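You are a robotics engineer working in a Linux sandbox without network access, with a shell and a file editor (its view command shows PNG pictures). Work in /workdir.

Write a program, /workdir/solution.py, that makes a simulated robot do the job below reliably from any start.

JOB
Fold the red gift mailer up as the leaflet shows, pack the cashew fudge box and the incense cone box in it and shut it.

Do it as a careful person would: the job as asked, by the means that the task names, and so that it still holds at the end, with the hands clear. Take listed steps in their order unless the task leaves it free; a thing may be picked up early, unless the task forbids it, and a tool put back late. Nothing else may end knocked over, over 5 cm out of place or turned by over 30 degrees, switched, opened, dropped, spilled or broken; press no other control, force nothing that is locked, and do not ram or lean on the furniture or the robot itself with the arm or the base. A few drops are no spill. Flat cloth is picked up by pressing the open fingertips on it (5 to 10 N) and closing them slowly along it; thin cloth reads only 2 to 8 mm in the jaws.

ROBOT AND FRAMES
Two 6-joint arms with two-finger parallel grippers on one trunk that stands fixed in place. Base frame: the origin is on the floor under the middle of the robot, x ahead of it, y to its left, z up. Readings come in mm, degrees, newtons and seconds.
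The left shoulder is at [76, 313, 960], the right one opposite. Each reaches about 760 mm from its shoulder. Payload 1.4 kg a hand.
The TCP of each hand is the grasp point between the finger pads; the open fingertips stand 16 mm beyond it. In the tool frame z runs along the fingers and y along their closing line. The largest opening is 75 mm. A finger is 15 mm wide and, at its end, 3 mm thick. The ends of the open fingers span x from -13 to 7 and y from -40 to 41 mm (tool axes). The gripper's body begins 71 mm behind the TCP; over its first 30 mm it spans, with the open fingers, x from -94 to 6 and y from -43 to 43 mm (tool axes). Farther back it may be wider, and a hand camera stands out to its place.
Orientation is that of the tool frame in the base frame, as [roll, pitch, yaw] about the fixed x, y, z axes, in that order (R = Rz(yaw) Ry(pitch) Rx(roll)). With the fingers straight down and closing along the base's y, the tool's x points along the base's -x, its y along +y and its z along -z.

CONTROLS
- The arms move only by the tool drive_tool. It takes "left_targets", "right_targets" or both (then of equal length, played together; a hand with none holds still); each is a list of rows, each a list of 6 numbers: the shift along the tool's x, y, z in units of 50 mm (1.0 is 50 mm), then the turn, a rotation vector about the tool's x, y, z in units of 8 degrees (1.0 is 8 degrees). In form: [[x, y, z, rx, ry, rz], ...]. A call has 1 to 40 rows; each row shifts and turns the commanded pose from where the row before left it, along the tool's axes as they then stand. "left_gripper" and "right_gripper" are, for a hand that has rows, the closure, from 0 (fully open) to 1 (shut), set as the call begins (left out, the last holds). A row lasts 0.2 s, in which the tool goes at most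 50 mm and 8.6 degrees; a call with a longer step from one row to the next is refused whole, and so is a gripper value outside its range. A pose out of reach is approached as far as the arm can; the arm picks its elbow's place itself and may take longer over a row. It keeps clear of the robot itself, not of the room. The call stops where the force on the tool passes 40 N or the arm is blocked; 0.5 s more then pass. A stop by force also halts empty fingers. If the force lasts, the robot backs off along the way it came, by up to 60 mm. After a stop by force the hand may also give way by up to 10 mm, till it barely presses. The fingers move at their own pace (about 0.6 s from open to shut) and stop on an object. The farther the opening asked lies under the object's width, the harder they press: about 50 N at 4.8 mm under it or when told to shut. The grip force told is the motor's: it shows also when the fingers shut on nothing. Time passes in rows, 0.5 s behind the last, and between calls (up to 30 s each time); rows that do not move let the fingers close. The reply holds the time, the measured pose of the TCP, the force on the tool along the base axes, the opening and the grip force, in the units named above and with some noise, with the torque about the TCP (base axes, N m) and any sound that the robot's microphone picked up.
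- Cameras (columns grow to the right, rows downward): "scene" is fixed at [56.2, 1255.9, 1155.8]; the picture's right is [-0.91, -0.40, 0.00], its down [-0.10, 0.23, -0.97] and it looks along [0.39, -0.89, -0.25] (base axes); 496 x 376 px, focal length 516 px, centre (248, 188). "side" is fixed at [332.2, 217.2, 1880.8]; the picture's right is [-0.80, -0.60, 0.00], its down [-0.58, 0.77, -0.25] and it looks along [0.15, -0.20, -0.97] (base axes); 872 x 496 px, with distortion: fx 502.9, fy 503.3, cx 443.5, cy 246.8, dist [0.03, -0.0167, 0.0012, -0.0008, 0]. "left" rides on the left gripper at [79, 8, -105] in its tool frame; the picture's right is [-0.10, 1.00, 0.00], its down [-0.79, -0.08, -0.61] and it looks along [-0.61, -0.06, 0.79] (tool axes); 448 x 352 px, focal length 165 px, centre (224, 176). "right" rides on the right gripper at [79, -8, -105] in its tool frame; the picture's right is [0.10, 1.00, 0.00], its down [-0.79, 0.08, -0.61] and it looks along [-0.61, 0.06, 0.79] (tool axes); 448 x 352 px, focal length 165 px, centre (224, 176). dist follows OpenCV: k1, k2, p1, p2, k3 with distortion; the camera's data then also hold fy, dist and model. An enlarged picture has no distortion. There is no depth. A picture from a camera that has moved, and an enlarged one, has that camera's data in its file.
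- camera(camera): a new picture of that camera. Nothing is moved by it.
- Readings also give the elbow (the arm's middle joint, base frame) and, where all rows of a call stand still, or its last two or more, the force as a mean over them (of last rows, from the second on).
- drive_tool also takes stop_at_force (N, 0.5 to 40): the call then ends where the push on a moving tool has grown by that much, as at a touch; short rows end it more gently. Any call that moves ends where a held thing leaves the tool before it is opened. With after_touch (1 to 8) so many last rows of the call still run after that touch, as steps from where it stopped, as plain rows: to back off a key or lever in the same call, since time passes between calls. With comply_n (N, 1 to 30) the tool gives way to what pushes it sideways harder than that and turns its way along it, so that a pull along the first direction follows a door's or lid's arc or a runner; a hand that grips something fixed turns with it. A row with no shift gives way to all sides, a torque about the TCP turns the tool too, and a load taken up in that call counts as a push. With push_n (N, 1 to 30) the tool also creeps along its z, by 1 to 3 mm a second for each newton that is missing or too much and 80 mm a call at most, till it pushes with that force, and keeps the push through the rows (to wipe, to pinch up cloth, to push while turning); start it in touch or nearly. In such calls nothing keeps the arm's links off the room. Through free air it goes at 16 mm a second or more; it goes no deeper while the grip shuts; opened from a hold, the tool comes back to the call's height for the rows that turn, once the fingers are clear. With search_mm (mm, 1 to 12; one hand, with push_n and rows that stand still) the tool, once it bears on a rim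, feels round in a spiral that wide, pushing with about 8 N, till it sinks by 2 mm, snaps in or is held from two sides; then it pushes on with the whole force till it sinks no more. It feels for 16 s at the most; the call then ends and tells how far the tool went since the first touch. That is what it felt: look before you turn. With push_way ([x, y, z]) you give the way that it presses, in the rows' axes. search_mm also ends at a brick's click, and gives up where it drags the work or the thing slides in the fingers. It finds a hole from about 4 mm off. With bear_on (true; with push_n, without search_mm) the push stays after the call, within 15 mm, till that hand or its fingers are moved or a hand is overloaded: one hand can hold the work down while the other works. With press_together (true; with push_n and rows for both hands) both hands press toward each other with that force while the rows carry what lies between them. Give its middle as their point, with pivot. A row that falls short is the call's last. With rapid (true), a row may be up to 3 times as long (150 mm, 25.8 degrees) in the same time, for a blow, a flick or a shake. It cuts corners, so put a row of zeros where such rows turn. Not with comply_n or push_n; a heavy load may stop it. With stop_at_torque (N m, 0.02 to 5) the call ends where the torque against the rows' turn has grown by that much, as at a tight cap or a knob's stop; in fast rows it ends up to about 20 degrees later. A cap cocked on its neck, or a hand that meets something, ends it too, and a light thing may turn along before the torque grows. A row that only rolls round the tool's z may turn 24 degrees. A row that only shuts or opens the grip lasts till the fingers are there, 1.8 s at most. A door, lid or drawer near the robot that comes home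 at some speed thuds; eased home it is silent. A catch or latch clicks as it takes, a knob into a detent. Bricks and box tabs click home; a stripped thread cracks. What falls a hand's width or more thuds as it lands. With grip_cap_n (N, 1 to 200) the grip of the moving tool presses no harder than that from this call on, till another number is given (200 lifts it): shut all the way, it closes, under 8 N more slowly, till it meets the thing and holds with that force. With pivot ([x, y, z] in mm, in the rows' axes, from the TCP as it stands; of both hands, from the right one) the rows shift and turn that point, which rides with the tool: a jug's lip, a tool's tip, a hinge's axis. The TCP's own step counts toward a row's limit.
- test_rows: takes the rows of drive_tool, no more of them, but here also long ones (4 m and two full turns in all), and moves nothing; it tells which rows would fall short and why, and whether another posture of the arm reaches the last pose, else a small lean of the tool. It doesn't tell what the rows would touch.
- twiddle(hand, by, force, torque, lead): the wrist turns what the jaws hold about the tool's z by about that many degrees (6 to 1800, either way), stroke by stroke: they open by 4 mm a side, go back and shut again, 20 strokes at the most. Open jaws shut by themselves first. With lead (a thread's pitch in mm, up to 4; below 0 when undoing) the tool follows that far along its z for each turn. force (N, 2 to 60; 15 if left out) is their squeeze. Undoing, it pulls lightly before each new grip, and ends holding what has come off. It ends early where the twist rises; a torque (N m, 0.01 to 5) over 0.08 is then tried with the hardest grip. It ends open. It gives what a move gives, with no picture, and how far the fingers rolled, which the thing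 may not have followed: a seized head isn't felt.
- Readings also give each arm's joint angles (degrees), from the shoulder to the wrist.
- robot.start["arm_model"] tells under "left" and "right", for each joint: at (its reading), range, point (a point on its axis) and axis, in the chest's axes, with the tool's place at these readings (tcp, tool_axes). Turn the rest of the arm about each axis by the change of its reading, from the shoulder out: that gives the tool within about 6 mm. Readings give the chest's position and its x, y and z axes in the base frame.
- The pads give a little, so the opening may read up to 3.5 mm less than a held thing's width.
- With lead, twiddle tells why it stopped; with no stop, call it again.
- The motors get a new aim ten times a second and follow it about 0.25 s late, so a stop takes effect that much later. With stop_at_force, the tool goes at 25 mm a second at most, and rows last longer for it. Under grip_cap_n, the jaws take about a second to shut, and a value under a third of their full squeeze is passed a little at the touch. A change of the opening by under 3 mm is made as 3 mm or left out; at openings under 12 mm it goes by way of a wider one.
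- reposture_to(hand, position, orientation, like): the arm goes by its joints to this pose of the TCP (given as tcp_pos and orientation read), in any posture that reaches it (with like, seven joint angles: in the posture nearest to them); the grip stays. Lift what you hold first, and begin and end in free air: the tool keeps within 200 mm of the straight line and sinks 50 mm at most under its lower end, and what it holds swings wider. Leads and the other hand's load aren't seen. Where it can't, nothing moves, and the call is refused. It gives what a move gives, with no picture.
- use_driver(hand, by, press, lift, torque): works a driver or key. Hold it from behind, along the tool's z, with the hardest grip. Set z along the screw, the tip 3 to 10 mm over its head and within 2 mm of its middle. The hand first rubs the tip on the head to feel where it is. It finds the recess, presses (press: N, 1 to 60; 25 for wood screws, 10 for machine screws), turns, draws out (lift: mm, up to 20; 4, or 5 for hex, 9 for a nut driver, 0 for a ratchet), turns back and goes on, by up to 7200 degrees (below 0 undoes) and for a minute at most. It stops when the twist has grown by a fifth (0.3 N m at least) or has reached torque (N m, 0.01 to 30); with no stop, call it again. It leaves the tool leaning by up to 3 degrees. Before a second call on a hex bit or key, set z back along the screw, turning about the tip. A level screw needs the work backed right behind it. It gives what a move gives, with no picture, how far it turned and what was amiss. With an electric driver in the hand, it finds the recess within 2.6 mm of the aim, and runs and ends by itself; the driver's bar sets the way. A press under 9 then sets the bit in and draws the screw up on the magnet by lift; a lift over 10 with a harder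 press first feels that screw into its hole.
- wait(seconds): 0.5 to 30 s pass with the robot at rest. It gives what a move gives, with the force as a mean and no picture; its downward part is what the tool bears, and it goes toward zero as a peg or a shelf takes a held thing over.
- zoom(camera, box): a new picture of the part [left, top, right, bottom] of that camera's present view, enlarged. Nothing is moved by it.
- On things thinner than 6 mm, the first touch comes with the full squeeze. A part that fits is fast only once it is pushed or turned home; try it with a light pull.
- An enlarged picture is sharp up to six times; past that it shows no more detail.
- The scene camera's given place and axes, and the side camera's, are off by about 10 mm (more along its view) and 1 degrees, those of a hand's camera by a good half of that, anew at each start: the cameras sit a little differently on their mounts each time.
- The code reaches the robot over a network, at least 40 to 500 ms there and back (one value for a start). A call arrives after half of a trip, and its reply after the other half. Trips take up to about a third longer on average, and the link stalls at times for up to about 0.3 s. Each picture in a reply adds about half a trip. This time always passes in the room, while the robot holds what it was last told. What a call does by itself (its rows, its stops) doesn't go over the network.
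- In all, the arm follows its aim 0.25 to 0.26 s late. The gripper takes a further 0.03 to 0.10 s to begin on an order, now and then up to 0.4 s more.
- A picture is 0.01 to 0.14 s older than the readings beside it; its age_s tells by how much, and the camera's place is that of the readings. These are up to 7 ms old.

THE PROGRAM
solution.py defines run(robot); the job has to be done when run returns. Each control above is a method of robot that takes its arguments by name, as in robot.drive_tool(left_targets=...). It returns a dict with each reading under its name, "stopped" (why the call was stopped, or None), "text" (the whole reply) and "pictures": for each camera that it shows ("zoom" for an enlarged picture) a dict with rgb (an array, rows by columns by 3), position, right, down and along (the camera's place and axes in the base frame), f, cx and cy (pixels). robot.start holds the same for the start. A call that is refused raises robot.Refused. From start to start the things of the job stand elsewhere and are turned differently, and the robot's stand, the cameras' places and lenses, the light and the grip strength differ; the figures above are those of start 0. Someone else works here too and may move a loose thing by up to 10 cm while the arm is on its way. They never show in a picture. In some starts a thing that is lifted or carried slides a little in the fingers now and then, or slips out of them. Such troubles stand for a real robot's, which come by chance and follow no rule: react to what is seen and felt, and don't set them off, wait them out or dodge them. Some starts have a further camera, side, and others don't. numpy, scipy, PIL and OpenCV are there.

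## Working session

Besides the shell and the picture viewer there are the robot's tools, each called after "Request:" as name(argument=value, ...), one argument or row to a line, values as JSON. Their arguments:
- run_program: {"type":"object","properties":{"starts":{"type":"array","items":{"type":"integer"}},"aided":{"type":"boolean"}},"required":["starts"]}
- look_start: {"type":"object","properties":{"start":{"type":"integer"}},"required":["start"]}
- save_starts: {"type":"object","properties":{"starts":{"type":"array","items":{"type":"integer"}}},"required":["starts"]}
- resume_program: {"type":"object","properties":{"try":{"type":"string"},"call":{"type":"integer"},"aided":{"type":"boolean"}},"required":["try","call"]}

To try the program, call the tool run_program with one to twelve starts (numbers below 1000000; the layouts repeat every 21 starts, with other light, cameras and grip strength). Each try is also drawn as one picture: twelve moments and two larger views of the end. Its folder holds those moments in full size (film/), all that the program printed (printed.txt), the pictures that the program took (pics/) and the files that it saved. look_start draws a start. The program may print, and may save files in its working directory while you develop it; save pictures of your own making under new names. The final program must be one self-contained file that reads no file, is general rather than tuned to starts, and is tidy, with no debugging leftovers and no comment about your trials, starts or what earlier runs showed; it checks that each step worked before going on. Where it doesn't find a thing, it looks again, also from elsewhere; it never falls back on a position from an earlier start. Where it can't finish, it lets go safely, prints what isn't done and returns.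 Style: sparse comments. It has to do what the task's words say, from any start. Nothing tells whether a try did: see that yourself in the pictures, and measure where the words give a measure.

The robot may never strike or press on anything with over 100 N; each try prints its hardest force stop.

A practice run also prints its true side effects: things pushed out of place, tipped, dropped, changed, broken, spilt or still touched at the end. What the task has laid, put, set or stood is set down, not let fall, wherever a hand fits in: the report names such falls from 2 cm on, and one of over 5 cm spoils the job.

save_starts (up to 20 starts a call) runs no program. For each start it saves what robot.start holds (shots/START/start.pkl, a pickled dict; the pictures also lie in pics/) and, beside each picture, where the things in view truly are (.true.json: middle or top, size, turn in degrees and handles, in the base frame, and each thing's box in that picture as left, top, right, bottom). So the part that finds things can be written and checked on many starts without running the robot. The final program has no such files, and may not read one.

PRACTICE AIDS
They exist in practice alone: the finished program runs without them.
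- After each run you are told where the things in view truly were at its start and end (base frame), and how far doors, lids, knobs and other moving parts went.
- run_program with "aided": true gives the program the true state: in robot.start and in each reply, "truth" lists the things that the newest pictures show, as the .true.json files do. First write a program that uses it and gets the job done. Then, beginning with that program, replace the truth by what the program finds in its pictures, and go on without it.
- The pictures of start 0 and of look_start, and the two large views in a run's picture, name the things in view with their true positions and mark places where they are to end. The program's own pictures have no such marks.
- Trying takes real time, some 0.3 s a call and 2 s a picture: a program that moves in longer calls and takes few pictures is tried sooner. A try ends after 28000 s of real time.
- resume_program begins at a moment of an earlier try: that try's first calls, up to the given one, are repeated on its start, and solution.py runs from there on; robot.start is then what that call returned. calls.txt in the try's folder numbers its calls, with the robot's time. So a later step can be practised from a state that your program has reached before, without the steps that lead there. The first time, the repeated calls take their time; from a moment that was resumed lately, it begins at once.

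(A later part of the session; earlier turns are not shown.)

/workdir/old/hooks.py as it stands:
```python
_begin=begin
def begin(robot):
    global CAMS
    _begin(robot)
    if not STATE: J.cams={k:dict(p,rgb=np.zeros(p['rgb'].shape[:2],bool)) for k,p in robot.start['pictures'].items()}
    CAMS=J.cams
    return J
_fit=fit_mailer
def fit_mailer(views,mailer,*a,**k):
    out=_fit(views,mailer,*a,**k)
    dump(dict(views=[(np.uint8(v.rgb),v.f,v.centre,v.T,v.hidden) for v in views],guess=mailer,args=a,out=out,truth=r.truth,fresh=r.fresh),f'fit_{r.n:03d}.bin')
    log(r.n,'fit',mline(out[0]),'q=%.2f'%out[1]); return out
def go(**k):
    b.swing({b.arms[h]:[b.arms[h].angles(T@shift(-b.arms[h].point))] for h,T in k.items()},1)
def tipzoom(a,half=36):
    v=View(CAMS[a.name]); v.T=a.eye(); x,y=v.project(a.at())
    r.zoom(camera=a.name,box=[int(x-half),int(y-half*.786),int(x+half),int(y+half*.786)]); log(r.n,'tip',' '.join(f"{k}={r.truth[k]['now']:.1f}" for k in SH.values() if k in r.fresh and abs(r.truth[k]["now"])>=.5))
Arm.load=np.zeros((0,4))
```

```bash
cd /workdir && cat src/e_gauge.py && sed -n 1,150p src/d_sight.py
```

```text
# ------------------------------------------------------------- calibration

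PARK = vec(0, -25, 110, 72, 90, 0)
USUAL_TABLE = vec(480, 0, 740)  # where the search begins; the height is measured too


def picture_from(body, name):
    return View(body.call("camera", camera=name)["pictures"][name])


def take_view(body, arm, margin=4):
    view = picture_from(body, arm.name)
    view.T, view.doubt = arm.eye(), 1.2 + norm(arm.force) / 5
    other = body.other(arm)
    view.hide([carry(arm.tool(), part) for part in hand_parts(arm.width)[:-2]]
              + arm_parts(arm, arm.q, arm.width)[-6:] + arm_parts(other, other.q, other.width), margin)
    return view


class FixedCamera:
    def __init__(self, body, name):
        self.body, self.name = body, name
        self.lens = View(body.robot.start["pictures"][name])
        self.error = np.eye(4)

    def view(self, points):
        """An enlarged view that holds the points."""
        size = vec(self.lens.hidden.shape[::-1])
        xy = np.clip(self.lens.project(points, self.error @ self.lens.T), 0, size)
        half = size / 2 * np.clip(((np.ptp(xy, axis=0) + 40) / size).max(), 0.2, 1)
        middle = np.clip((xy.min(0) + xy.max(0)) / 2, half, size - half)
        box = np.r_[middle - half, middle + half].astype(int).tolist()
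        view = View(self.body.call("zoom", camera=self.name, box=box)["pictures"]["zoom"])
        view.T = self.error @ view.T
        view.hide([part for arm in self.body.arms.values() for part in arm_parts(arm, arm.q, arm.width)]
                  + [block(*BEAM.T[:2], (830, 895))], 5)
        return view

    def align(self, blank):
        view = self.view(blank.dots())
        given = view.T
        if locate_camera(view, blank, (60, 45, 32, 22, 14, 8, 5, 4)) is None:
            return False
        self.error = view.T @ inv(given) @ self.error
        return True


def viewpoints(arm, mailer, lens, count):
    """Postures, as unlike as may be, from which the hand's camera sees the blank."""
    table = mailer.place[2, 3]
    hull = np.r_[block((-96, 7), (-60, 60), (-82, 16)), block([102], (-20, 20), (-133, -96))]

    def safe(q):
        T = arm.chain(q)[0]
        P = hull @ np.swapaxes(T[..., :3, :3], -1, -2) + T[..., None, :3, 3]
        x, y, z = np.moveaxis(P, -1, 0)
        return ((z > table + 70) & (x < 590) & (arm.side * y > -120) & ((x > 190) | (z > arm.root[2] + 40))).all(-1)

    q = np.random.default_rng(1).uniform((-45, 0, 32, 0, 40, -105), (70, 85, 140, 80, 140, 105), (20000, 6))
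    q = q[safe(q) & (arm.chain(q)[0][:, 2, 3] < table + 190)]
    rim = carry(mailer.place, RIM[::12])
    eyes = arm.chain(q)[0] @ arm.mount
    seen = vec([lens.sees(lens.project(rim, T)).mean() for T in eyes])
    worth = seen * np.minimum((eyes[:, 2, 3] - table) / norm(eyes[:, :3, 3] - rim.mean(0)), 0.7)
    q = q[worth > np.clip(0.3, *np.quantile(worth, (0.65, 0.93)))]
    tour = [arm.goal]
    for _ in range(count):
        novelty = norm((q[:, None] - tour) / (30, 30, 40, 25, 25, 70)).min(1)
        tour += [next((stop for stop in q[np.argsort(-novelty)] if safe(np.linspace(tour[-1], stop, 12)[1:]).all()),
                      tour[-1])]
    return tour[1:]


class Gauge:
    """Learns the true geometry of the arms from what their cameras see of the blank."""

    def __init__(self, body):
        self.body = body
        self.places = []
        self.sights = {arm: [] for arm in body.arms.values()}
        self.tips = {}
        self.views = []

    def note(self, arm, view, mailer):
        H = locate_camera(view, mailer)
        if H is not None:
            doubt = 6 * np.linalg.inv(H) + np.diag(vec(.5, .5, .5, .15, .15, .15) ** 2)
            self.sights[arm].append((arm.q, arm.way[0], len(self.places) - 1, inv(mailer.place) @ view.T,
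                                     np.linalg.cholesky(np.linalg.inv(doubt)).T))
        self.views.append((arm, arm.q, view))
        return H is not None

    def misfit(self, arm, error, places):
        out = [(error - ERROR_MEAN) / ERROR_SPREAD]
        if self.sights[arm]:
            q, way, which, seen, weight = (np.array(column) for column in zip(*self.sights[arm]))
            D = inv(places[which] @ seen) @ arm.model(q, way, error) @ arm.mount @ nudge(error[24:])
            out.append((weight @ np.c_[D[:, :3, 3], rotvec(D[:, :3, :3])][..., None]).ravel())
        if arm in self.tips:
            lens, pixels = self.tips[arm]
            out.append((lens.project(APEX, arm.mount @ nudge(error[24:])) - pixels).ravel() / 0.25)
        return np.concatenate(out)

    def solve(self):
        """Fit both arms and the places where the blank has lain; gives its present place."""
        arms, n = list(self.sights), len(ERROR_MEAN)

        def places(x):
            return np.array([flat_pose(*p) for p in x[2 * n:].reshape(-1, 4)])

        def misfit(x):
            return np.concatenate([self.misfit(arm, x[i * n:i * n + n], places(x)) for i, arm in enumerate(arms)])

        x = np.concatenate([arm.error for arm in arms] + [(*T[:2, 3], yaw_of(T), T[2, 3]) for T in self.places])
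        x = least_squares(misfit, x, loss="soft_l1", f_scale=3, x_scale="jac", max_nfev=10, ftol=1e-3).x
        for i, arm in enumerate(arms):
            arm.error = x[i * n:i * n + n]
        self.places = list(places(x))
        return self.places[-1]

    def tour(self, arm, mailer, lens, count):
        for q in viewpoints(arm, mailer, lens, count):
            self.body.swing(arm, q)
            if self.note(arm, take_view(self.body, arm, 12), mailer) and len(self.sights[arm]) in (2, 4):
                mailer.place = self.solve()
        self.body.swing(arm, np.r_[arm.goal[0], PARK[1:]], PARK)
        if len(self.sights[arm]) < 7:
            raise Failed(f"the {arm.name} camera hardly sees the blank")
        self.solve()
        own = [view for owner, _, view in self.views if owner is arm]
        tips = find_fingertips(own, arm.mount @ nudge(arm.error[24:]))
        if tips is not None:
            self.tips[arm] = lens, tips
        mailer.place = self.solve()

    def calibrate(self, count, turn):
        """Find the flat blank and measure both arms on it; gives the blank and all views taken."""
        body = self.body
        for arm in sorted(self.sights, key=lambda arm: arm.side * arm.at()[1]):
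            arm.error = ERROR_MEAN.copy()
            body.reposture(arm, PARK + (turn * arm.side, 0, 0, 0, 0, 0))
            arm.goal, arm.way = arm.q, np.clip((arm.sent - arm.q) / arm.friction(PARK), -1, 1)
        lenses = {arm: take_view(body, arm, 12) for arm in self.sights}
        fixed = [picture_from(body, name) for name in body.fixed_cameras]
        guesses = [Mailer(rough_place([view], Mailer(shift(USUAL_TABLE)), (220, 450, 180), 30000))
                   for view in (*fixed[::-1], *lenses.values())]
        mailer = max(guesses, key=lambda guess: sum(
            locate_camera(copy.copy(view), guess) is not None for view in lenses.values()))
        self.places.append(mailer.place)
        for arm in self.sights:
            self.note(arm, lenses[arm], mailer)
            if turn:
                body.swing(arm, PARK)
        mailer.place = self.solve()
        for arm in self.sights:
            self.tour(arm, mailer, lenses[arm], count)
        for arm, q, view in self.views:
            view.T = arm.eye(q)
        return mailer, [view for _, _, view in self.views]


# ------------------------------------------------------------------- sight

class Mailer:
    def __init__(self, place, folds=None):
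        self.place = place
        self.folds = dict.fromkeys(CREASES, 0.0) | (folds or {})

    def bent(self, **folds):
        return Mailer(self.place, self.folds | folds)

    def poses(self):
        return panel_poses(self.folds, self.place)

    def dots(self, names=PANELS):
        poses = self.poses()
        return np.concatenate([carry(poses[name], PANEL_DOTS[name]) for name in names])


def rim_points():
    """Points along the panels' edges: panel number, place, direction and whether the brown flutes show there."""
    rows = []
    for i, (name, (_, hinge, axis, outline)) in enumerate(PANELS.items()):
        for a, b in zip(outline, np.roll(outline, -1, 0)):
            n = max(1, int(norm(b - a) / 5))
            for p in a + np.outer(np.arange(n) + 0.5, b - a) / n:
                cut = name[:3] in ("ear", "win", "tuc") and norm(np.cross(p - hinge, axis)) > 1.5 or p[1] < -124
                if abs(p[0]) < 234 or not 18 < abs(p[1]) < 46:
                    rows.append((i, p, unit(b - a), cut))
    return [np.array(column) for column in zip(*rows)]


def panel_map():
    numbers = np.full((641, 641), 255, np.uint8)
    for i, panel in enumerate(PANELS.values()):
        cv2.fillPoly(numbers, [np.int32(8 * (panel[3][:, :2] + 320))], i, shift=3)
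    return numbers


RIM_PANEL, RIM, RIM_WAY, RIM_CUT = rim_points()
PANEL_MAP = panel_map()


def on_panels(poses, panel, points, w=1):
    T = np.array([poses[name] for name in PANELS])[panel]
    return (T[:, :3, :3] @ points[..., None])[..., 0] + w * T[:, :3, 3]


def redness(rgb):
    r, g, b = np.moveaxis(rgb, -1, 0)
    return (r - 1.6 * g + 0.6 * np.minimum(b, g)) / (r + g + b + 30)


def sample(image, xy, outside=0):
    xy = np.float32(np.clip(xy, -9, 9999))
    return cv2.remap(image, xy.reshape(-1, xy.shape[-2], 2), None, cv2.INTER_LINEAR,
                     borderValue=outside).reshape(xy.shape[:-1] + image.shape[2:])


class View:
    def __init__(self, picture):
        self.rgb = np.float32(picture["rgb"])
        self.f = picture["f"]
        self.centre = vec(picture["cx"], picture["cy"]) - 0.5
        self.T = pose(facing(picture["along"], picture["right"]), picture["position"])
        self.hidden = np.zeros(self.rgb.shape[:2], np.uint8)
        self.doubt = 4.0

    def project(self, P, T=None):
        d = carry(inv(self.T if T is None else T), P)
        return d[..., :2] / np.maximum(d[..., 2:], 1e-3) * self.f + self.centre

    def rays(self, xy):
        xy = (vec(xy) - self.centre) / self.f
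        return np.concatenate([xy, np.ones_like(xy[..., :1])], -1) @ self.T[:3, :3].T

    def paint(self, image, corners, convex=False):
        """Fill a polygon or a convex body, cut off just ahead of the camera."""
        d = carry(inv(self.T), corners)
        ahead = d[:, 2] > 8
        if not ahead.all():
            pairs = np.argwhere(np.outer(ahead, ~ahead)) if convex else [(i - 1, i) for i in range(len(d))]
            kept = []
            for i, j in pairs:
                if ahead[i]:
                    kept.append(d[i])
                if ahead[i] != ahead[j]:
                    kept.append(d[i] + (d[j] - d[i]) * (8 - d[i, 2]) / (d[j, 2] - d[i, 2]))
            d = vec(kept)
        if len(d):
            xy = np.int32(8 * (d[:, :2] / d[:, 2:] * self.f + self.centre))
            cv2.fillPoly(image, [cv2.convexHull(xy) if convex else xy], 255, shift=3)

    def hide(self, parts, margin):
        self.hidden[:] = 0
        for part in parts:
            self.paint(self.hidden, part, convex=True)
        self.hidden = cv2.dilate(self.hidden, np.ones((2 * margin + 1,) * 2, np.uint8))

    def sees(self, xy):
        return sample(self.hidden, xy, 255) == 0

    def depth(self, poses, xy):
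        """How far ahead the mailer lies at each pixel."""
        T = inv(np.array([poses[name] for name in PANELS]))
        eye, ray = T[:, :3] @ self.T[:, 3], np.tensordot(self.rays(xy), T[:, :3, :3], (-1, -1))
        depth = -eye[:, 2] / (ray[..., 2] + 1e-12)
        u, v = (np.clip(eye[:, i] + depth * ray[..., i] + 320.5, 0, 640).astype(int) for i in (0, 1))
        return np.where((PANEL_MAP[v, u] == np.arange(len(T))) & (depth > 0), depth, np.inf).min(-1)

    def rim(self, poses):
        """Visible edges: panel number, point, pixel, outward direction and whether no card lies behind."""
        faces = [RIM + (0, 0, z) for z in (CARD / 2, -CARD / 2)]
        P = [on_panels(poses, RIM_PANEL, p) for p in faces]
        x = [self.project(p) for p in P]
        along = unit(self.project(P[0] + on_panels(poses, RIM_PANEL, RIM_WAY, 0)) - x[0])
        n = along[:, ::-1] * (1, -1)
        out = self.project(P[0] + on_panels(poses, RIM_PANEL, np.cross(RIM_WAY, EZ), 0)) - x[0]
        n *= np.sign((out * n).sum(1))[:, None]
        thick = ((x[0] - x[1]) * n).sum(1)
        upper, outer = ((thick > 0) != RIM_CUT)[:, None], np.where(thick[:, None] > 0, *x)
        k = np.flatnonzero(self.sees(outer))
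        behind = (self.depth(poses, outer[k, None] + vec(1.5, 4, 6)[:, None] * n[k, None])
                  - carry(inv(self.T), P[0][k])[:, 2:]).min(1)
        k, behind = k[behind > 12], behind[behind > 12]
        solid = np.isfinite(self.depth(poses, outer[k] - (np.abs(thick[k, None]) + 2.5) * n[k]))
        k = k[solid]
        return RIM_PANEL[k], np.where(upper, *faces)[k], np.where(upper, *x)[k], n[k], np.isinf(behind[solid])

    def match_edges(self, poses, reach):
        """Pair the mailer's edges with the nearest steps in the red; gives also each one's pixel, size and fit."""
        panel, local, x, n, free = self.rim(poses)
        if not len(panel):
            return panel, local, x, n, np.zeros((0, 4))
        s = np.arange(-reach - 3, reach + 3.01, 0.5)
        line = x[:, None] + s[:, None] * n[:, None]
        rgb, seen = sample(self.rgb, line), self.sees(line)
        red, level = redness(rgb), rgb @ np.float32((1, -1.6, 0.6))
        step = np.abs(level[:, :-2] - level[:, 2:])
        inside, outside = level[:, 2:-10], level[:, 10:-2]
        plain = ~free[:, None] & (np.abs(inside - outside) > 0.1 * (inside + outside) + 3)
        edge = (red[:, 2:-10] > 0.17) & ((red[:, 10:-2] < 0.12) | plain)
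        score = step[:, 5:-5] * (edge & seen[:, :-12] & seen[:, 12:])
        k = (np.sqrt(score) * (1 - 0.5 * (s[6:-6] / reach) ** 2)).argmax(1)
        rows = np.arange(len(k))
        weight = step[rows[:, None], k[:, None] + np.arange(2, 9)] ** 2 + 1e-9
        off = s[k + 6] + 0.5 * weight @ np.arange(-3, 4) / weight.sum(1)
        ok = score[rows, k] > 3
        x, clear = x + (ok * off)[:, None] * n, seen[:, 2 * reach:-2 * reach].all(1)
```

```bash
cd /workdir && cat src/c_space.py && cat /tmp/g2.py; cat dev/mk.py
```

```text
# -------------------------------------------------------------- free space

def panel_dots(outline, cell=5):
    (x0, y0, _), (x1, y1, _) = outline.min(0), outline.max(0)
    inside = [(x, y, 0) for x in np.arange(x0, x1, cell) for y in np.arange(y0, y1, cell)
              if cv2.pointPolygonTest(np.float32(outline[:, :2]), (x, y), False) > 0]
    rim = [np.linspace(a, b, int(norm(b - a) / cell) + 2)[1:] for a, b in zip(outline, np.roll(outline, -1, 0))]
    return np.concatenate([inside] + rim)


PANEL_DOTS = {name: panel_dots(panel[3]) for name, panel in PANELS.items()}
BEAM = vec([(-80, -405, 700), (157, 405, 895)])


def hand_balls(opening):
    """Balls (x, y, z, radius) that cover a hand, in the tool's frame."""
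    fingers = [(13, -8, 3, 3.5), (4, -17, 4.5, 5), (-7, -26, 6, 6), (-19, -41, 10, 7.5), (-33, -64, 16, 10),
               (-51, -96, 22, 13)]
    balls = [(x, s * (opening + thick) / 2, z, r) for z, back, thick, r in fingers for s in (-1, 1)
             for x in np.linspace(back + r, 8 - r, int((7 - back) / r / 1.5) + 1)]
    balls += [(x, y, -71, 14) for x in np.linspace(-83, -5, 5) for y in (-31, 0, 31)]
    balls += [(x, 0, -117, 13) for x in (0, 18, 36, 54)] + [(-44, 0, z, 33) for z in (-110, -140, -170)]
    return vec(balls + [(85, 0, -115, 27), (-80, 0, -93, 17)])


def arm_balls(arm, q):
    """Centres and radii of balls that cover an arm, for one posture or many."""
    T, P, X = arm.chain(q + arm.slack(q, 0, arm.error))
    P, X = np.moveaxis(P, -2, 0), np.moveaxis(X, -2, 0)
    hand = np.r_[hand_balls(arm.width if len(arm.load) else arm.opening), arm.load]
    swivel = arm.side * X[4]
    rods = [(P[4] + 45 * swivel, P[4] + 72 * swivel, 38, 2), (P[4] + 45 * swivel, P[3], 28, 3),
            (P[3] - 14 * X[3], P[3] + 14 * X[3], 39, 2), (P[2], (P[1] + P[2]) / 2, 45, 4),
            (P[3], P[2] + 60 * np.cross(unit(P[3] - P[2]), X[2]), 34, 8)]
    links = np.concatenate([np.linspace(a, b, n, axis=-2) for a, b, _, n in rods], -2)
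    centres = np.concatenate([hand[:, :3] @ np.swapaxes(T[..., :3, :3], -1, -2) + T[..., None, :3, 3], links], -2)
    return carry(arm.footing(arm.error), centres), np.r_[hand[:, 3], [r for _, _, r, n in rods for _ in range(n)]]


class Space:
    """How far an arm stays from the trunk, the table, given dots and the other arm in given postures."""

    CELL = 8
    FAR = 675
    RNG = np.random.default_rng(0)

    def __init__(self, arm, table, dots, other=None, postures=()):
        self.arm, self.table = arm, table
        self.corner = vec(-40, -640, table - 16)
        cells = np.float32(self.corner) + self.CELL * np.moveaxis(np.indices((100, 180, 70), np.float32), 0, -1)
        free = np.ones(cells.shape[:3], bool)
        free[self.index(np.r_[dots, [self.corner]], free)] = False
        for q in postures:
            for centre, radius in zip(*arm_balls(other, q)):
                near = tuple(slice(max(i - 7, 0), i + 8) for i in self.index(centre, free))
                free[near] &= norm(cells[near] - centre) > radius + 14
        self.field = distance_transform_edt(free, self.CELL)

    def index(self, P, grid):
        cell = np.clip(np.rint((P - self.corner) / self.CELL), 0, vec(grid.shape) - 1)
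        return tuple(np.moveaxis(cell.astype(int), -1, 0))

    def distance(self, P):
        trunk = norm(P - np.clip(P, *BEAM)) - 8
        return np.minimum(self.field[self.index(P, self.field)], np.minimum(trunk, self.FAR - P[..., 0]))

    def clearance(self, q):
        P, radius = arm_balls(self.arm, q)
        return (np.minimum(self.distance(P), P[..., 2] - self.table - 22) - radius).min(-1)

    def route(self, start, end, margin=24):
        """A short way through the joints' space, low where the hand is laden, as a list of stops."""
        size, parts = vec(8, 7, 6, 4, 3, 1.5), sind(np.linspace(4, 86, 19)[:, None]) ** 2
        ends = self.clearance(vec(start, end)) - 4
        best, via = np.inf, np.linspace(start, end, 4)[1:3]
        for spread in (0, 50, 120, 200, 120, 60, 200, 100, 40, 25) * 4:
            jump = self.RNG.normal(size=(80, 1, 6)) + 0.6 * self.RNG.normal(size=(80, 2, 6))
            vias = np.clip(via + spread * jump[:80 if spread else 1] / size, LOWEST + 2, HIGHEST - 2)
            stops = np.concatenate([0 * vias[:, :1] + start, vias, 0 * vias[:, :1] + end], 1)
            q = (stops[:, :-1, None] + parts * np.diff(stops, axis=1)[:, :, None]).reshape(len(stops), -1, 6)
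            need = np.minimum(ends[0] + 0.1 * norm((q - start) * size), ends[1] + 0.1 * norm((q - end) * size))
            lack = np.maximum(np.minimum(need, margin) - self.clearance(q), 0)
            cost = norm(np.diff(stops, axis=1) * size).sum(1) + 60 * lack.max(1) + 10 * lack.sum(1)
            if len(self.arm.load):
                cost += 4 * self.arm.chain(q)[0][..., 2, 3].max(1)
            k = cost.argmin()
            if cost[k] < best:
                best, via, worst = cost[k], vias[k], lack[k].max()
            if worst == 0 and spread < 100 or worst < 0.7 * margin and spread == 25:
                return [*via, end]
        raise Failed(f"no free way for the {self.arm.name} arm")


def crowding(arm, T, card, table, others):
    """How much room the arm lacks with its working point at the poses T; only the fingertips may touch."""
    q = arm.angles(T @ shift(-arm.point))
    P, radius = arm_balls(arm, q)
    wish = radius + np.interp(radius, (3.5, 5, 6, 10, 14), (-9, -1, 2.5, 8, 13))
    lacks = [wish + CARD / 2 - card.query(P, distance_upper_bound=62)[0],
             1.3 * (wish + table - P[..., 2] + 4 * (radius > 7)),
             0.7 * (radius + 24 - norm(P - np.clip(P, *BEAM))),
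             1.3 * (vec(10, 10, 20, 12, 10, 10) - room_in_joints(q))]
    lacks += [0.6 * (radius + size + 30 - tree.query(P, distance_upper_bound=125)[0]) for size, tree in others]
    return sum(np.maximum(lack.max(-1), 0) ** 2 for lack in lacks)


def ease(arm, poses, mailers, other, postures):
    """Turn the hand away from the wished poses, smoothly and as little as gives it room."""
    rng = np.random.default_rng(0)
    cards = [cKDTree(mailer.dots()) for mailer in mailers]
    P, radius = arm_balls(other, vec(postures))
    others = [(size, cKDTree(P[:, (radius > low) & (radius <= high)].reshape(-1, 3)))
              for low, size, high in ((0, 7, 10), (10, 14, 20), (20, 31, 33), (33, 38, 99))]
    wished = vec(poses)[:, None]
    turns = np.zeros((len(poses), 3))
    for spread in (9, 4, 2):
        tries = turns[:, None] + unit(rng.normal(size=(160, 3))) * np.linspace(0, 1, 160)[:, None] ** 0.45 * spread
        choices = wished @ pose(rot(tries.reshape(-1, 3)).reshape(len(poses), -1, 3, 3))
        total, before = np.zeros(1), []
        for i, card in enumerate(cards):
            steps = total + (norm(tries[i, :, None] - tries[i - 1]) / 6) ** 2 * (i > 0)
            before.append(steps.argmin(1))
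            total = (steps.min(1) + (norm(tries[i]) / 10) ** 2
                     + crowding(arm, choices[i], card, mailers[i].place[2, 3], others))
        picks = [total.argmin()]
        for links in before[:0:-1]:
            picks.insert(0, links[picks[0]])
        turns = tries[range(len(picks)), picks]
    return choices[range(len(picks)), picks]
__name__='x'; exec(open('/tmp/g.py').read())
Js=[job(p+'/ck_5_*') for p in ('098_start754','096_start644','096_start630','095_start511')]
for u,v,lx,ly in [(-62,12,11,5),(-62,12,11,8),(-62,12,11,11),(-62,12,11,14),(-62,16,11,9),(-62,16,11,12),(-62,12,16,8),(-62,12,16,11),(-62,12,20,11),(-66,14,16,11),(-62,12,16,14)]:
  out=[]
  for J in Js:
    a,b=J.left,J.right; a.opening=b.opening=0; a.point=b.point=TIP; m=J.mailer
    q=a.reach([m.place@pose(lean(lx,ly,180),(u,v,4))])[0]; P=arm_parts(a,q,0); g=gaps(P,m.folds,m.place,60)
    flap=Flap(b,{},'F',-25); Q=b.reach([m.place@flap.arc(t,50,(51,-4))[0] for t in (100,118,136,145)])
    ag=min(armgap(P,arm_parts(b,x,0)) for x in Q)
    f=min(gaps(P[:10],m.folds|{'F':t},m.place,60).get(k,(99,)) for t in (90,100,110,120,130,140,150) for k in ('F','earFL'))
    out.append(f"lid{g['lid'][0]} tuck{g.get('tuck',(99,))[0]} arm{ag[0]} F{f[0]} r{room_in_joints(q).min():.0f}")
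  print((u,v,lx,ly),' | '.join(out),ag[1:],f[1])
# mk.py 'CODE or file' [RUN STEP] : build a dev solution.py (optionally resuming a checkpoint; RUN like 080_start3)
import sys,glob,base64,re,json,os
os.chdir('/workdir')
s=''.join(open(f).read() for f in sorted(glob.glob('src/*.py')))+'\n'+open('dev/aid.py').read()+open('dev/hooks.py').read()
if len(sys.argv)>2:
    f=sorted(glob.glob(f'runs/{sys.argv[2]}/ck_{sys.argv[3]}_*.bin'))[-1]; n=int(f[:-4].split('_')[-1]); d=os.path.dirname(f)
    s+=f"N0={n}\nSTATE='{base64.b64encode(open(f,'rb').read()).decode()}'\n"; print('resume',d[5:],n)
else: s+="N0=0\nSTATE=None\n"
open('solution.py','w').write(s+(open(sys.argv[1]).read() if os.path.exists(sys.argv[1]) else sys.argv[1]+'\n'))
```

```bash
cd /workdir && cat src/c_shape.py && sed -n 150,297p src/d_sight.py && grep -n "arm_parts\|take_view" src/*.py
```

```text
# ------------------------------------------------------------------ shapes

CARD = 3.0
SIDES = {"L": -1, "R": 1}
WALLS = {"F": -1, "B": 1}
LOCKED = ("outer", "top", "inner", "earF", "earB")


def cut_blank():
    """Panels as (parent, hinge point, hinge axis, outline); x runs along the box and y toward the lid."""
    def mirrored(half):
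        return half + [(-x, y) for x, y in half[::-1]]

    ear = [(100.5, 65.3), (154, 65.3), (157.8, 69), (157.8, 106.3), (133, 120.3), (100.5, 122.3)]
    wing = [(92.8, 127.6), (100.2, 128.3), (109.5, 131.9), (118.5, 138.7), (128.5, 149.3), (138.6, 164.1),
            (146.3, 177.8), (146.3, 218.3), (92.8, 237.3)]
    cuts = {
        "base": (None, (0, 0), (1, 0), mirrored([(103.2, -61.5), (103.2, 61.5)])),
        "F": ("base", (0, -61.5), (-1, 0),
              mirrored([(3, -114.5), (8, -118), (10.5, -124.5), (100.5, -124.5), (100.5, -61.5)])),
        "B": ("base", (0, 61.5), (1, 0), mirrored([(100.5, 61.5), (100.5, 124.6)])),
        "lid": ("B", (0, 124.6), (1, 0), mirrored([(92.8, 124.6), (92.8, 244.1)])),
        "tuck": ("lid", (0, 244.1), (1, 0),
                 mirrored([(87.8, 244.1), (87.8, 279), (86.2, 287.4), (81.4, 294.4), (74.4, 299.2), (66, 300.8)]))}
    for n, s in SIDES.items():
        for name, parent, hinge, outline in (
                ("earF", "F", 99.9, vec(ear) * (1, -1)), ("earB", "B", 99.9, ear), ("wing", "lid", 92, wing),
                ("outer", "base", 103.2, [(103.2, -62), (166.3, -63), (166.3, 63), (103.2, 62)]),
                ("top", "outer" + n, 166.3, [(166.3, -59), (173.2, -58.7), (173.2, 58.7), (166.3, 59)]),
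                ("inner", "top" + n, 173.2, [(173.2, -58.7), (234.8, -56), (234.8, 56), (173.2, 58.7)])):
            cuts[name + n] = (parent, (s * hinge, 0), (0, -s), vec(outline) * (s, 1))
    panels = {}
    for name, (parent, hinge, axis, outline) in cuts.items():
        outline = vec(outline)
        outline = outline[::int(np.sign(cv2.contourArea(np.float32(outline), True)))]
        panels[name] = (parent, vec(*hinge, 0), vec(*axis, 0), np.c_[outline, np.zeros(len(outline))])
    return panels


PANELS = cut_blank()
CREASES = list(PANELS)[1:]


def panel_poses(folds, place=np.eye(4)):
    poses = {None: place @ shift(0, 0, CARD / 2)}
    for name, (parent, hinge, axis, _) in PANELS.items():
        R = about(int(axis[1] != 0), axis.sum() * folds.get(name, 0))
        poses[name] = poses[parent] @ pose(R, hinge - R @ hinge)
    return poses


def block(xs, ys, zs):
    return vec([(x, y, z) for x in xs for y in ys for z in zs])


def rod(a, b, radius):
    R = facing(b - a, (.3, .5, .8))
    ring = radius * about(2, np.arange(0, 360, 45))[:, :, 0] @ R.T
    return np.r_[a + ring, b + ring]


def hand_parts(opening):
    """Corners of the convex parts of a hand, in the tool's frame."""
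    cuts = [(16, -7, 3), (-6, -25, 5.5), (-27, -50, 13), (-46, -96, 22), (-65, -96, 23)]
    parts = [np.concatenate([block((x, 7), (s * opening / 2, s * (opening / 2 + y)), [z]) for z, x, y in pair])
             for s in (-1, 1) for pair in zip(cuts, cuts[1:])]
    return parts + [block((-95, 7), (-43, 43), (-60, -82)), block((-93, -70), (-15, 15), (-82, -104)),
                    block((-15, 70), (-12, 12), (-124, -110)), block((68, 102), (-20, 20), (-133, -96))]


def arm_parts(arm, q, opening):
    T = arm.tool(q)
    ideal, P, X = arm.chain(q)
    wrist = carry(T, WRIST)
    swivel = T[:3, :3] @ ideal[:3, :3].T @ X[4] * arm.side
    return [carry(T, part) for part in hand_parts(opening)] + [
        rod(carry(T, (-44, 0, -82)), carry(T, (-44, 0, -195)), 31), rod(wrist + 30 * swivel, wrist + 98 * swivel, 35),
        rod(wrist + 45 * swivel, P[3], 28), rod(P[3] - 36 * X[3], P[3] + 36 * X[3], 35),
        rod(P[3], P[2] + 60 * np.cross(unit(P[3] - P[2]), X[2]), 32), rod(P[2], P[1], 42)]
        x, clear = x + (ok * off)[:, None] * n, seen[:, 2 * reach:-2 * reach].all(1)
        spacing = 5 * self.f / carry(inv(self.T), on_panels(poses, panel, local))[:, 2]
        return panel[ok], local[ok], x[ok], n[ok], np.c_[x, spacing, ok / (1 + (off / (0.7 * reach)) ** 4)][clear]


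def robust_step(miss, x, spread, scale):
    """One Gauss-Newton step with outliers weighed down and x held to zero within spread."""
    e = miss(x)
    J = np.stack([(miss(x + d) - e) / 0.01 for d in 0.01 * np.eye(len(x))], -1)
    step = np.zeros(len(x))
    for wide in (8, 4, 2, 1, 1, 1):
        w = 1 / ((wide * scale) ** 2 + (e + J @ step) ** 2)
        H = J.T @ (J * w[:, None]) + np.diag(spread ** -2.0)
        step = -np.linalg.solve(H, J.T @ (w * e) + x / spread ** 2)
    return x + step, H, e + J @ step


def locate_camera(view, mailer, reaches=(24, 18, 12, 8, 5, 3, 3)):
    """Correct a view's pose by the mailer; tells how well that pins it, or None."""
    poses, guess, x = mailer.poses(), view.T, np.zeros(6)
    for reach in reaches:
        panel, local, found, n, sought = view.match_edges(poses, reach)
        if len(panel) < 40:
            break
        P = on_panels(poses, panel, local)
        x, H, e = robust_step(lambda d: ((view.project(P, guess @ nudge(d)) - found) * n).sum(1),
                              x, vec(20, 20, 20, 5, 5, 5), reach / 8)
        view.T = guess @ nudge(x)
    else:
        if (np.abs(e) < 1).sum() > max(60, 0.6 * len(sought)):
            return H
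    view.T = guess


def table_grid(z, cell):
    x, y = np.meshgrid(np.arange(0, 1000, cell), np.arange(-700, 900, cell))
    return np.stack([x, y, z + 0 * x], -1)


APEX = vec([(6.5, -38.2, 16), (6.5, 38.2, 16)])


def find_fingertips(views, mount):
    """Pixels of the open fingers' ends, which stay dark whatever passes behind them."""
    bright = np.quantile([view.rgb @ (1, 0, -0.8) for view in views], 0.6, axis=0).astype(np.float32)
    view, tips = views[0], []
    for apex in APEX:
        x = view.project(apex, mount)
        ahead = unit(x - view.project(apex + (0, apex[1] / 12, -20), mount))
        a, b = np.meshgrid(np.arange(-28, 28, 0.25), np.arange(-34, 20, 0.25))
        xy = x + a[..., None] * ahead[::-1] * (1, -1) + b[..., None] * ahead
        patch = sample(bright, xy)
        dark = np.uint8(patch < (np.quantile(patch, 0.04) + np.quantile(patch, 0.55)) / 2)
        labels = cv2.connectedComponents(dark)[1]
        finger = labels == 1 + np.bincount(labels[0], minlength=2)[1:].argmax()
        if not finger.any() or finger[-1].any():
            return None
        end = b[finger].max()
        tips.append(xy[finger & (b > end - 2)].mean(0) + 0.75 * ahead)
    return vec(tips)


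def agreement(views, mailer, reach=3):
    """Edges found less those missed, and the share found; edges that fall together in a picture count once."""
    poses, found, sought = mailer.poses(), 0, 0
    for view in views:
        x, size, fit = np.hsplit(view.match_edges(poses, reach)[-1], (2, 3))
        weight = 1 / np.maximum(1 - cdist(x, x) / size, 0).sum(1)
        found, sought = found + weight @ fit.ravel(), sought + weight.sum()
    return found - 0.45 * sought, found / max(sought, 45)


def gold_line(view, mailer):
    """How clearly the frame printed on the lid shows where it should."""
    corners = vec([[(-84 - d, 170, -1.5), (-84 - d, 236.5 + d, -1.5), (84 + d, 236.5 + d, -1.5), (84 + d, 170, -1.5)]
                   for d in (-5.5, -1.7, 0, 1.7, 5.5)])
    xy = view.project(carry(mailer.poses()["lid"], np.linspace(corners[:, :-1], corners[:, 1:], 25, axis=1)))
    red = redness(sample(view.rgb, xy))
    return (np.clip(red[::4].min(0) - red[1:4].min(0), 0, 0.15) * view.sees(xy).all(0) * (1, 2, 1)).mean() / 0.2


def snap_to_edges(views, guess, doubts, reaches):
    """The nearby mailer that best fits the edges, with the views shifted within their doubt."""
    names = list(doubts)
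    spread = np.r_[30, 30, 15, list(doubts.values()), np.repeat([view.doubt for view in views], 3)] / 3

    def state(x):
        folds = guess.folds | {name: guess.folds[name] + d for name, d in zip(names, x[3:])}
        shifted = [copy.copy(view) for view in views]
        for view, slip in zip(shifted, x[3 + len(names):].reshape(-1, 3)):
            view.T = shift(slip) @ view.T
        return shifted, Mailer(guess.place @ flat_pose(*x[:3]), folds)

    def miss(x):
        shifted, mailer = state(x)
        poses = mailer.poses()
        return np.concatenate([((view.project(on_panels(poses, panel, local)) - found) * n).sum(1)
                               for view, (panel, local, found, n, _) in zip(shifted, matches)])

    x = np.zeros(len(spread))
    for reach in reaches:
        shifted, mailer = state(x)
        matches = [view.match_edges(mailer.poses(), reach) for view in shifted]
        x = robust_step(miss, x, spread, reach / 5)[0]
    return state(x)


def rough_place(views, mailer, spread, count):
    """The place within spread (x, y, turn) at which most of the mailer looks red."""
    rng, z = np.random.default_rng(0), mailer.place[2, 3]
    dots = rng.permutation(Mailer(np.eye(4), mailer.folds).dots())
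    reds = [np.float32(np.where(redness(view.rgb) > 0.15, 1, -2) * (view.hidden == 0)) for view in views]
    x = vec(*mailer.place[:2, 3], yaw_of(mailer.place)) + rng.uniform(-1, 1, (count, 3)) * spread
    for used, step in ((50, 20), (120, 12), (240, 7), (240, 4), (240, 2), (240, 0)):
        P = dots[:used] @ about(2, -x[:, 2]) + (x * (1, 1, 0) + z * EZ)[:, None]
        score = sum(sample(red, view.project(P)).sum(1) for view, red in zip(views, reds))
        best = x[np.argsort(-score)[:10 + 4 * step]]
        x = np.r_[best, (best + step * rng.normal(size=(20, *best.shape)) * (1, 1, 0.6)).reshape(-1, 3)]
    return flat_pose(*x[0], z)


def fit_mailer(views, guess, unsure):
    """The mailer's place and folds that best explain the views, and the share of its edges found."""
    fixed = {name + side: 90 for side in SIDES for name in LOCKED
             if guess.folds["outer" + side] > 72 and "outer" + side not in unsure}
    if len(fixed) == 2 * len(LOCKED):
        fixed |= dict.fromkeys(WALLS, 90)
    guess = guess.bent(**fixed)
    doubts = {name: 10 if name == "B" and not fixed else 4 for name in CREASES
              if abs(guess.folds[name]) > 3 and name not in fixed}
    doubts = {"lid": 1} | doubts | dict.fromkeys(unsure, 15)

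    def settle(start):
        shifted, mailer = snap_to_edges(views, start, doubts, (20, 14, 9, 6, 4))
        for name in unsure:
            angles = np.r_[min(mailer.folds[name], 110), np.linspace(-70 * name.startswith("ear"), 110, 31)]
            options = [mailer.bent(**{name: a}) for a in (np.linspace(0, 91, 50) if name == "lid" else angles)]
            mailer = max(options, key=lambda option: (
                agreement(shifted, option, 5)[0] - min(abs(option.folds[name] - guess.folds[name]) / 4, 6)
                + sum(120 * gold_line(view, option) for view in shifted if name == "lid")))
        shifted, mailer = snap_to_edges(views, mailer, doubts | {"lid": 0.1} if "lid" in unsure else doubts, (9, 5, 3))
        return *agreement(shifted, mailer), mailer

    fits = [settle(guess)]
    if fits[0][1] < 0.7:
        fits.append(settle(Mailer(rough_place(views, guess, (130, 130, 45), 2000), guess.folds)))
    _, share, mailer = max(fits, key=lambda fit: fit[0])
    return mailer, share
src/c_shape.py:73:def arm_parts(arm, q, opening):
src/e_gauge.py:13:def take_view(body, arm, margin=4):
src/e_gauge.py:18:              + arm_parts(arm, arm.q, arm.width)[-6:] + arm_parts(other, other.q, other.width), margin)
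src/e_gauge.py:37:        view.hide([part for arm in self.body.arms.values() for part in arm_parts(arm, arm.q, arm.width)]
src/e_gauge.py:126:            if self.note(arm, take_view(self.body, arm, 12), mailer) and len(self.sights[arm]) in (2, 4):
src/e_gauge.py:145:        lenses = {arm: take_view(body, arm, 12) for arm in self.sights}
src/f_job.py:39:        return ([take_view(self.body, arm) for arm in self.body.arms.values()]
src/g_steps.py:374:            place = find_box(take_view(self.body, arm), name, self.mailer, inside=True)
src/g_steps.py:383:            place = find_box(take_view(self.body, self.right), name, self.mailer)
src/g_steps.py:385:                place = spot_box(self.overviews()[::-1] + [take_view(self.body, self.left)], name, self.mailer)
src/g_steps.py:425:            place = find_box(take_view(self.body, arm), name, self.mailer)
```

```bash
cd /workdir && ls runs/097_start751 | head; ls runs/097_start751/pics | tail -120 | tr '\n' ' '; cat runs/097_start751/printed.txt; cat dev/lib.py; cat dev/hooks.py
```

```text
calls.txt
film
film.png
pics
printed.txt
solution.py
630_right.json 630_right.png 632_right.json 632_right.png 635_left.json 635_left.png 636_right.json 636_right.png 637_zoom.json 637_zoom.png 638_zoom.json 638_zoom.png 642_left.json 642_left.png 643_right.json 643_right.png 644_zoom.json 644_zoom.png 645_zoom.json 645_zoom.png 652_right.json 652_right.png 660_left.json 660_left.png 661_right.json 661_right.png 662_zoom.json 662_zoom.png 663_zoom.json 663_zoom.png 673_right.json 673_right.png 676_left.json 676_left.png 677_right.json 677_right.png 678_zoom.json 678_zoom.png 679_zoom.json 679_zoom.png 684_left.json 684_left.png 685_right.json 685_right.png 686_zoom.json 686_zoom.png 687_zoom.json 687_zoom.png 715_left.json 715_left.png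 716_right.json 716_right.png 717_zoom.json 717_zoom.png 718_zoom.json 718_zoom.png 724_left.json 724_left.png 725_right.json 725_right.png 726_zoom.json 726_zoom.png 727_zoom.json 727_zoom.png 732_left.json 732_left.png 733_right.json 733_right.png 734_zoom.json 734_zoom.png 735_zoom.json 735_zoom.png 764_left.json 764_left.png 765_right.json 765_right.png 766_zoom.json 766_zoom.png 767_zoom.json 767_zoom.png 771_left.json 771_left.png 772_right.json 772_right.png 773_zoom.json 773_zoom.png 774_zoom.json 774_zoom.png 779_left.json 779_left.png 780_right.json 780_right.png 781_zoom.json 781_zoom.png 782_zoom.json 782_zoom.png 789_left.json 789_left.png 790_right.json 790_right.png 791_zoom.json 791_zoom.png 792_zoom.json 792_zoom.png 794_left.json 794_left.png 795_right.json 795_right.png 796_zoom.json 796_zoom.png 797_zoom.json 797_zoom.png 819_left.json 819_left.png 820_right.json 820_right.png 821_zoom.json 821_zoom.png 822_zoom.json 822_zoom.png pack the cashew fudge box: the box is not in the jaws
pack the cashew fudge box: the mailer does not look as expected
pack the cashew fudge box: the mailer does not look as expected
pack the cashew fudge box: the mailer does not look as expected
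import glob,os
for _f in sorted(glob.glob('/workdir/src/*.py'))+['/workdir/dev/geo.py']: exec(compile(open(_f).read(),_f,'exec'))
exec(open('/workdir/dev/aid.py').read().replace("open('log.txt','w')","None"))
L,R=arms()
def load(p):
    return undump(open(sorted(glob.glob('/workdir/runs/'+p))[-1],'rb').read())
def unview(t):
    v=View.__new__(View); j,v.f,v.centre,v.T,v.hidden=t; v.rgb=np.float32(cv2.imdecode(j,1)); return v
def overlay(v,ms,size=330,crop=True,gain=1):
    im=np.uint8(np.clip(v.rgb[...,::-1]*gain,0,255)); xy=v.project(ms[0].dots()); H,W=im.shape[:2]
    xy=np.clip(xy,0,(W,H)); c=(xy.min(0)+xy.max(0))/2; h=max(np.ptp(xy,axis=0).max()/2+12,40); k=size/2/h
    A=np.array([[k,0,size/2-k*c[0]],[0,k,size/2-k*c[1]]]); im=cv2.warpAffine(im,A,(size,size),flags=cv2.INTER_CUBIC)
    hid=cv2.warpAffine(v.hidden,A,(size,size)); cv2.drawContours(im,cv2.findContours(hid,cv2.RETR_LIST,1)[0],-1,(255,128,0),1)
    for m,col in zip(ms[1:],((0,255,0),(0,255,255))):
        for n,T in m.poses().items():
            if n:
                P=carry(T,PANELS[n][3])
                if (carry(inv(v.T),P)[:,2]>5).all(): cv2.polylines(im,[np.int32(8*(v.project(P)*k+A[:,2]))],True,col,1,cv2.LINE_AA,3)
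    return im
# dev hooks: TRUTH (use truth in look), STOP (last step index+1), SNAP (extra scene zooms after each drive in these steps)
TRUTH=False; STOP=99; SNAP=(); TRIES=4
def sh(a,tag=''):
    M=J.mailer.place
    log(r.n,tag,a.name[0],J.where(a,a.goal)[:3,3].round(),J.where(a)[:3,3].round(),'F',M[:3,:3].T@a.push(),'w',a.width)
def mline(m): return f"{m.place[:2,3]} {yaw_of(m.place):.1f} "+' '.join(f'{k}={v:.0f}' for k,v in m.folds.items() if abs(v)>=1.5)
def jpg(v): return cv2.imencode('.jpg',np.uint8(v.rgb),[cv2.IMWRITE_JPEG_QUALITY,97,cv2.IMWRITE_JPEG_SAMPLING_FACTOR,cv2.IMWRITE_JPEG_SAMPLING_FACTOR_444])[1]
_fit=fit_mailer; _look=Bench.look; _read=Bench.read; _find=find_box; _drive=Body.drive
def true_state(m):
    if 'red gift mailer' not in r.seen: return None
    return Mailer(shift(*J.off,J.table.z-740)@r.mailer(),m.folds|{k:r.truth[k]['now'] for k in CREASES if k in r.seen})
def fit_mailer(views,mailer,*a,**k):
    t=J.step and true_state(mailer) or None; t0=time.process_time()
    dump(dict(views=[(jpg(v),v.f,v.centre,v.T,v.hidden) for v in views],guess=mailer,args=a,true=t,seen=r.seen,step=J.step,force=[norm(x.force) for x in(L,R)],q=[L.q,R.q],width=[L.width,R.width],tilt=r.truth.get('red gift mailer')),f'fit_{r.n:04d}.bin')
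    m,q=_fit(views,mailer,*a,**k)
    bad=[f'{k}:{m.folds[k]:.0f}/{t.folds[k]:.0f}' for k in CREASES if k in r.seen and abs(t.folds[k]-m.folds[k])>(4 if k in 'FB' else 8)] if t else []
    if t and apart(m.place,t.place)>8: bad.append('off%.0f'%apart(m.place,t.place))
    if t and r.truth['red gift mailer']['tilt']>1: bad.append('tilt%d'%r.truth['red gift mailer']['tilt'])
    log(r.n,' look %.0f,%.0f,%.0f'%(*m.place[:2,3],yaw_of(m.place)),'d%.0f q%.0f'%(apart(mailer.place,m.place),100*q),*[f'{k}={(t or m).folds[k]:.0f}' for k in CREASES if k in a[0] or a[0] and k in 'FB' and 5<J.step<14],*['VIS']*bool(bad),*bad)
    return m,q
def look(s,*a):
    r.seen=set(); return _look(s,*a)
Bench.look=look
def read(s,flap):
    out=_read(s,flap); F=flap.axes.T@s.mailer.place[:3,:3].T@flap.arm.push(); log(r.n,'  read %.0f/%.1f'%out,(F@about(0,out[0]))[1:]); return out
Bench.read=read
def find_box(v,name,m,**k):
    t=r.truth.get(name); dump(dict(views=[(jpg(v),v.f,v.centre,v.T,v.hidden)],name=name,true=t,mailer=m),f'box_{r.n:04d}_{name[0]}.bin'); out=_find(v,name,m,**k)
    if out is None or not t: log(r.n,' box',name[0],None); return out
    Tt=flat_pose(*(t['centre'][:2]+vec(J.off)),t['yaw'],740); D=inv(Tt)@out; U=inv(m.place)@Tt
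    log(r.n,' box',name[0],'err %.0f,%.0f,%.0f'%(*D[:2,3],(yaw_of(D)+90)%180-90),*(['in %.0f,%.0f,%.0f z%d t%d'%(*U[:2,3],(yaw_of(U)+90)%180-90,t['centre'][2]-740,t['tilt'])] if norm(U[:2,3])<120 else [])); return out
def drive(s,A,*a,**k):
    _drive(s,A,*a,**k)
    if 1:
        if J.mailer is not None and J.step:
            print(r.n,J.step,sys._getframe(2).f_back.f_code.co_name,A.name[0],J.where(A,A.goal)[:3,3].round(),J.where(A)[:3,3].round(),(J.mailer.place[:3,:3].T@A.force).round(1),(J.mailer.place[:3,:3].T@A.push()).round(),A.width,s.reply[A.name+'_gripper_force'],file=_TRACE,flush=True)
            if J.step in SNAP: r.zoom(camera=A.name,box=[74,100,374,336]); print('    ',r.line(),file=_TRACE,flush=True)
Body.drive=drive
import sys,builtins
def print(*a,**k):
    if 'file' not in k: log(r.n,'  FAILED',*a)
    builtins.print(*a,**k)
_bo=Bench.back_off
def back_off(s): log(r.n,'  BACKOFF'); _bo(s)
Bench.back_off=back_off
_TRACE=open('trace.txt','w')
def begin(robot):
    global r,J,b,L,R
    r=Spy(robot,N0); J=undump(base64.b64decode(STATE),r) if STATE else Job(r); b=J.body; L,R=b.left,b.right
    if STATE: b.read(robot.start); J.laid=J.laid if isinstance(J.laid,dict) else {FIRST:J.laid}
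    else: J.step=0; J.off=(0,0)
def run(robot):
    begin(robot); steps=list(J.steps()); globals()['ATTEMPTS']=TRIES
    while J.step<min(STOP,len(steps)):
        title,step,*details=steps[J.step]; log('==',J.step,title,'call',r.n,f'{time.time()-r.t0:.0f}s','clock',b.reply.get('clock'))
        if not J.carry_out(title,step,*details): log('GAVE UP',J.step); break
        if not J.step:
            if 'red gift mailer' in r.truth: J.off=J.mailer.place[:2,3]-r.mailer()[:2,3]
            log(mline(J.mailer),'z',J.table.z,'off',J.off,'edge',J.table.edge,[c.name for c in J.cameras])
        J.step+=1; dump(J,f'ck_{J.step}_{r.n}.bin')
    if STOP>50: J.back_off()
    log('END',J.step,r.n,f'{time.time()-r.t0:.0f}s')
NOSIDE=0
_init=Spy.__init__
def init(s,robot,n=0):
    _init(s,robot,n)
    if not n: log('cams',list(robot.start['pictures']))
    if not n and int(abs(robot.start['left_tcp_pos'][1])*10)%100<NOSIDE*100:
        s.start=dict(robot.start,pictures={k:v for k,v in robot.start['pictures'].items() if k!='side'}); log('NO SIDE')
Spy.__init__=init
```

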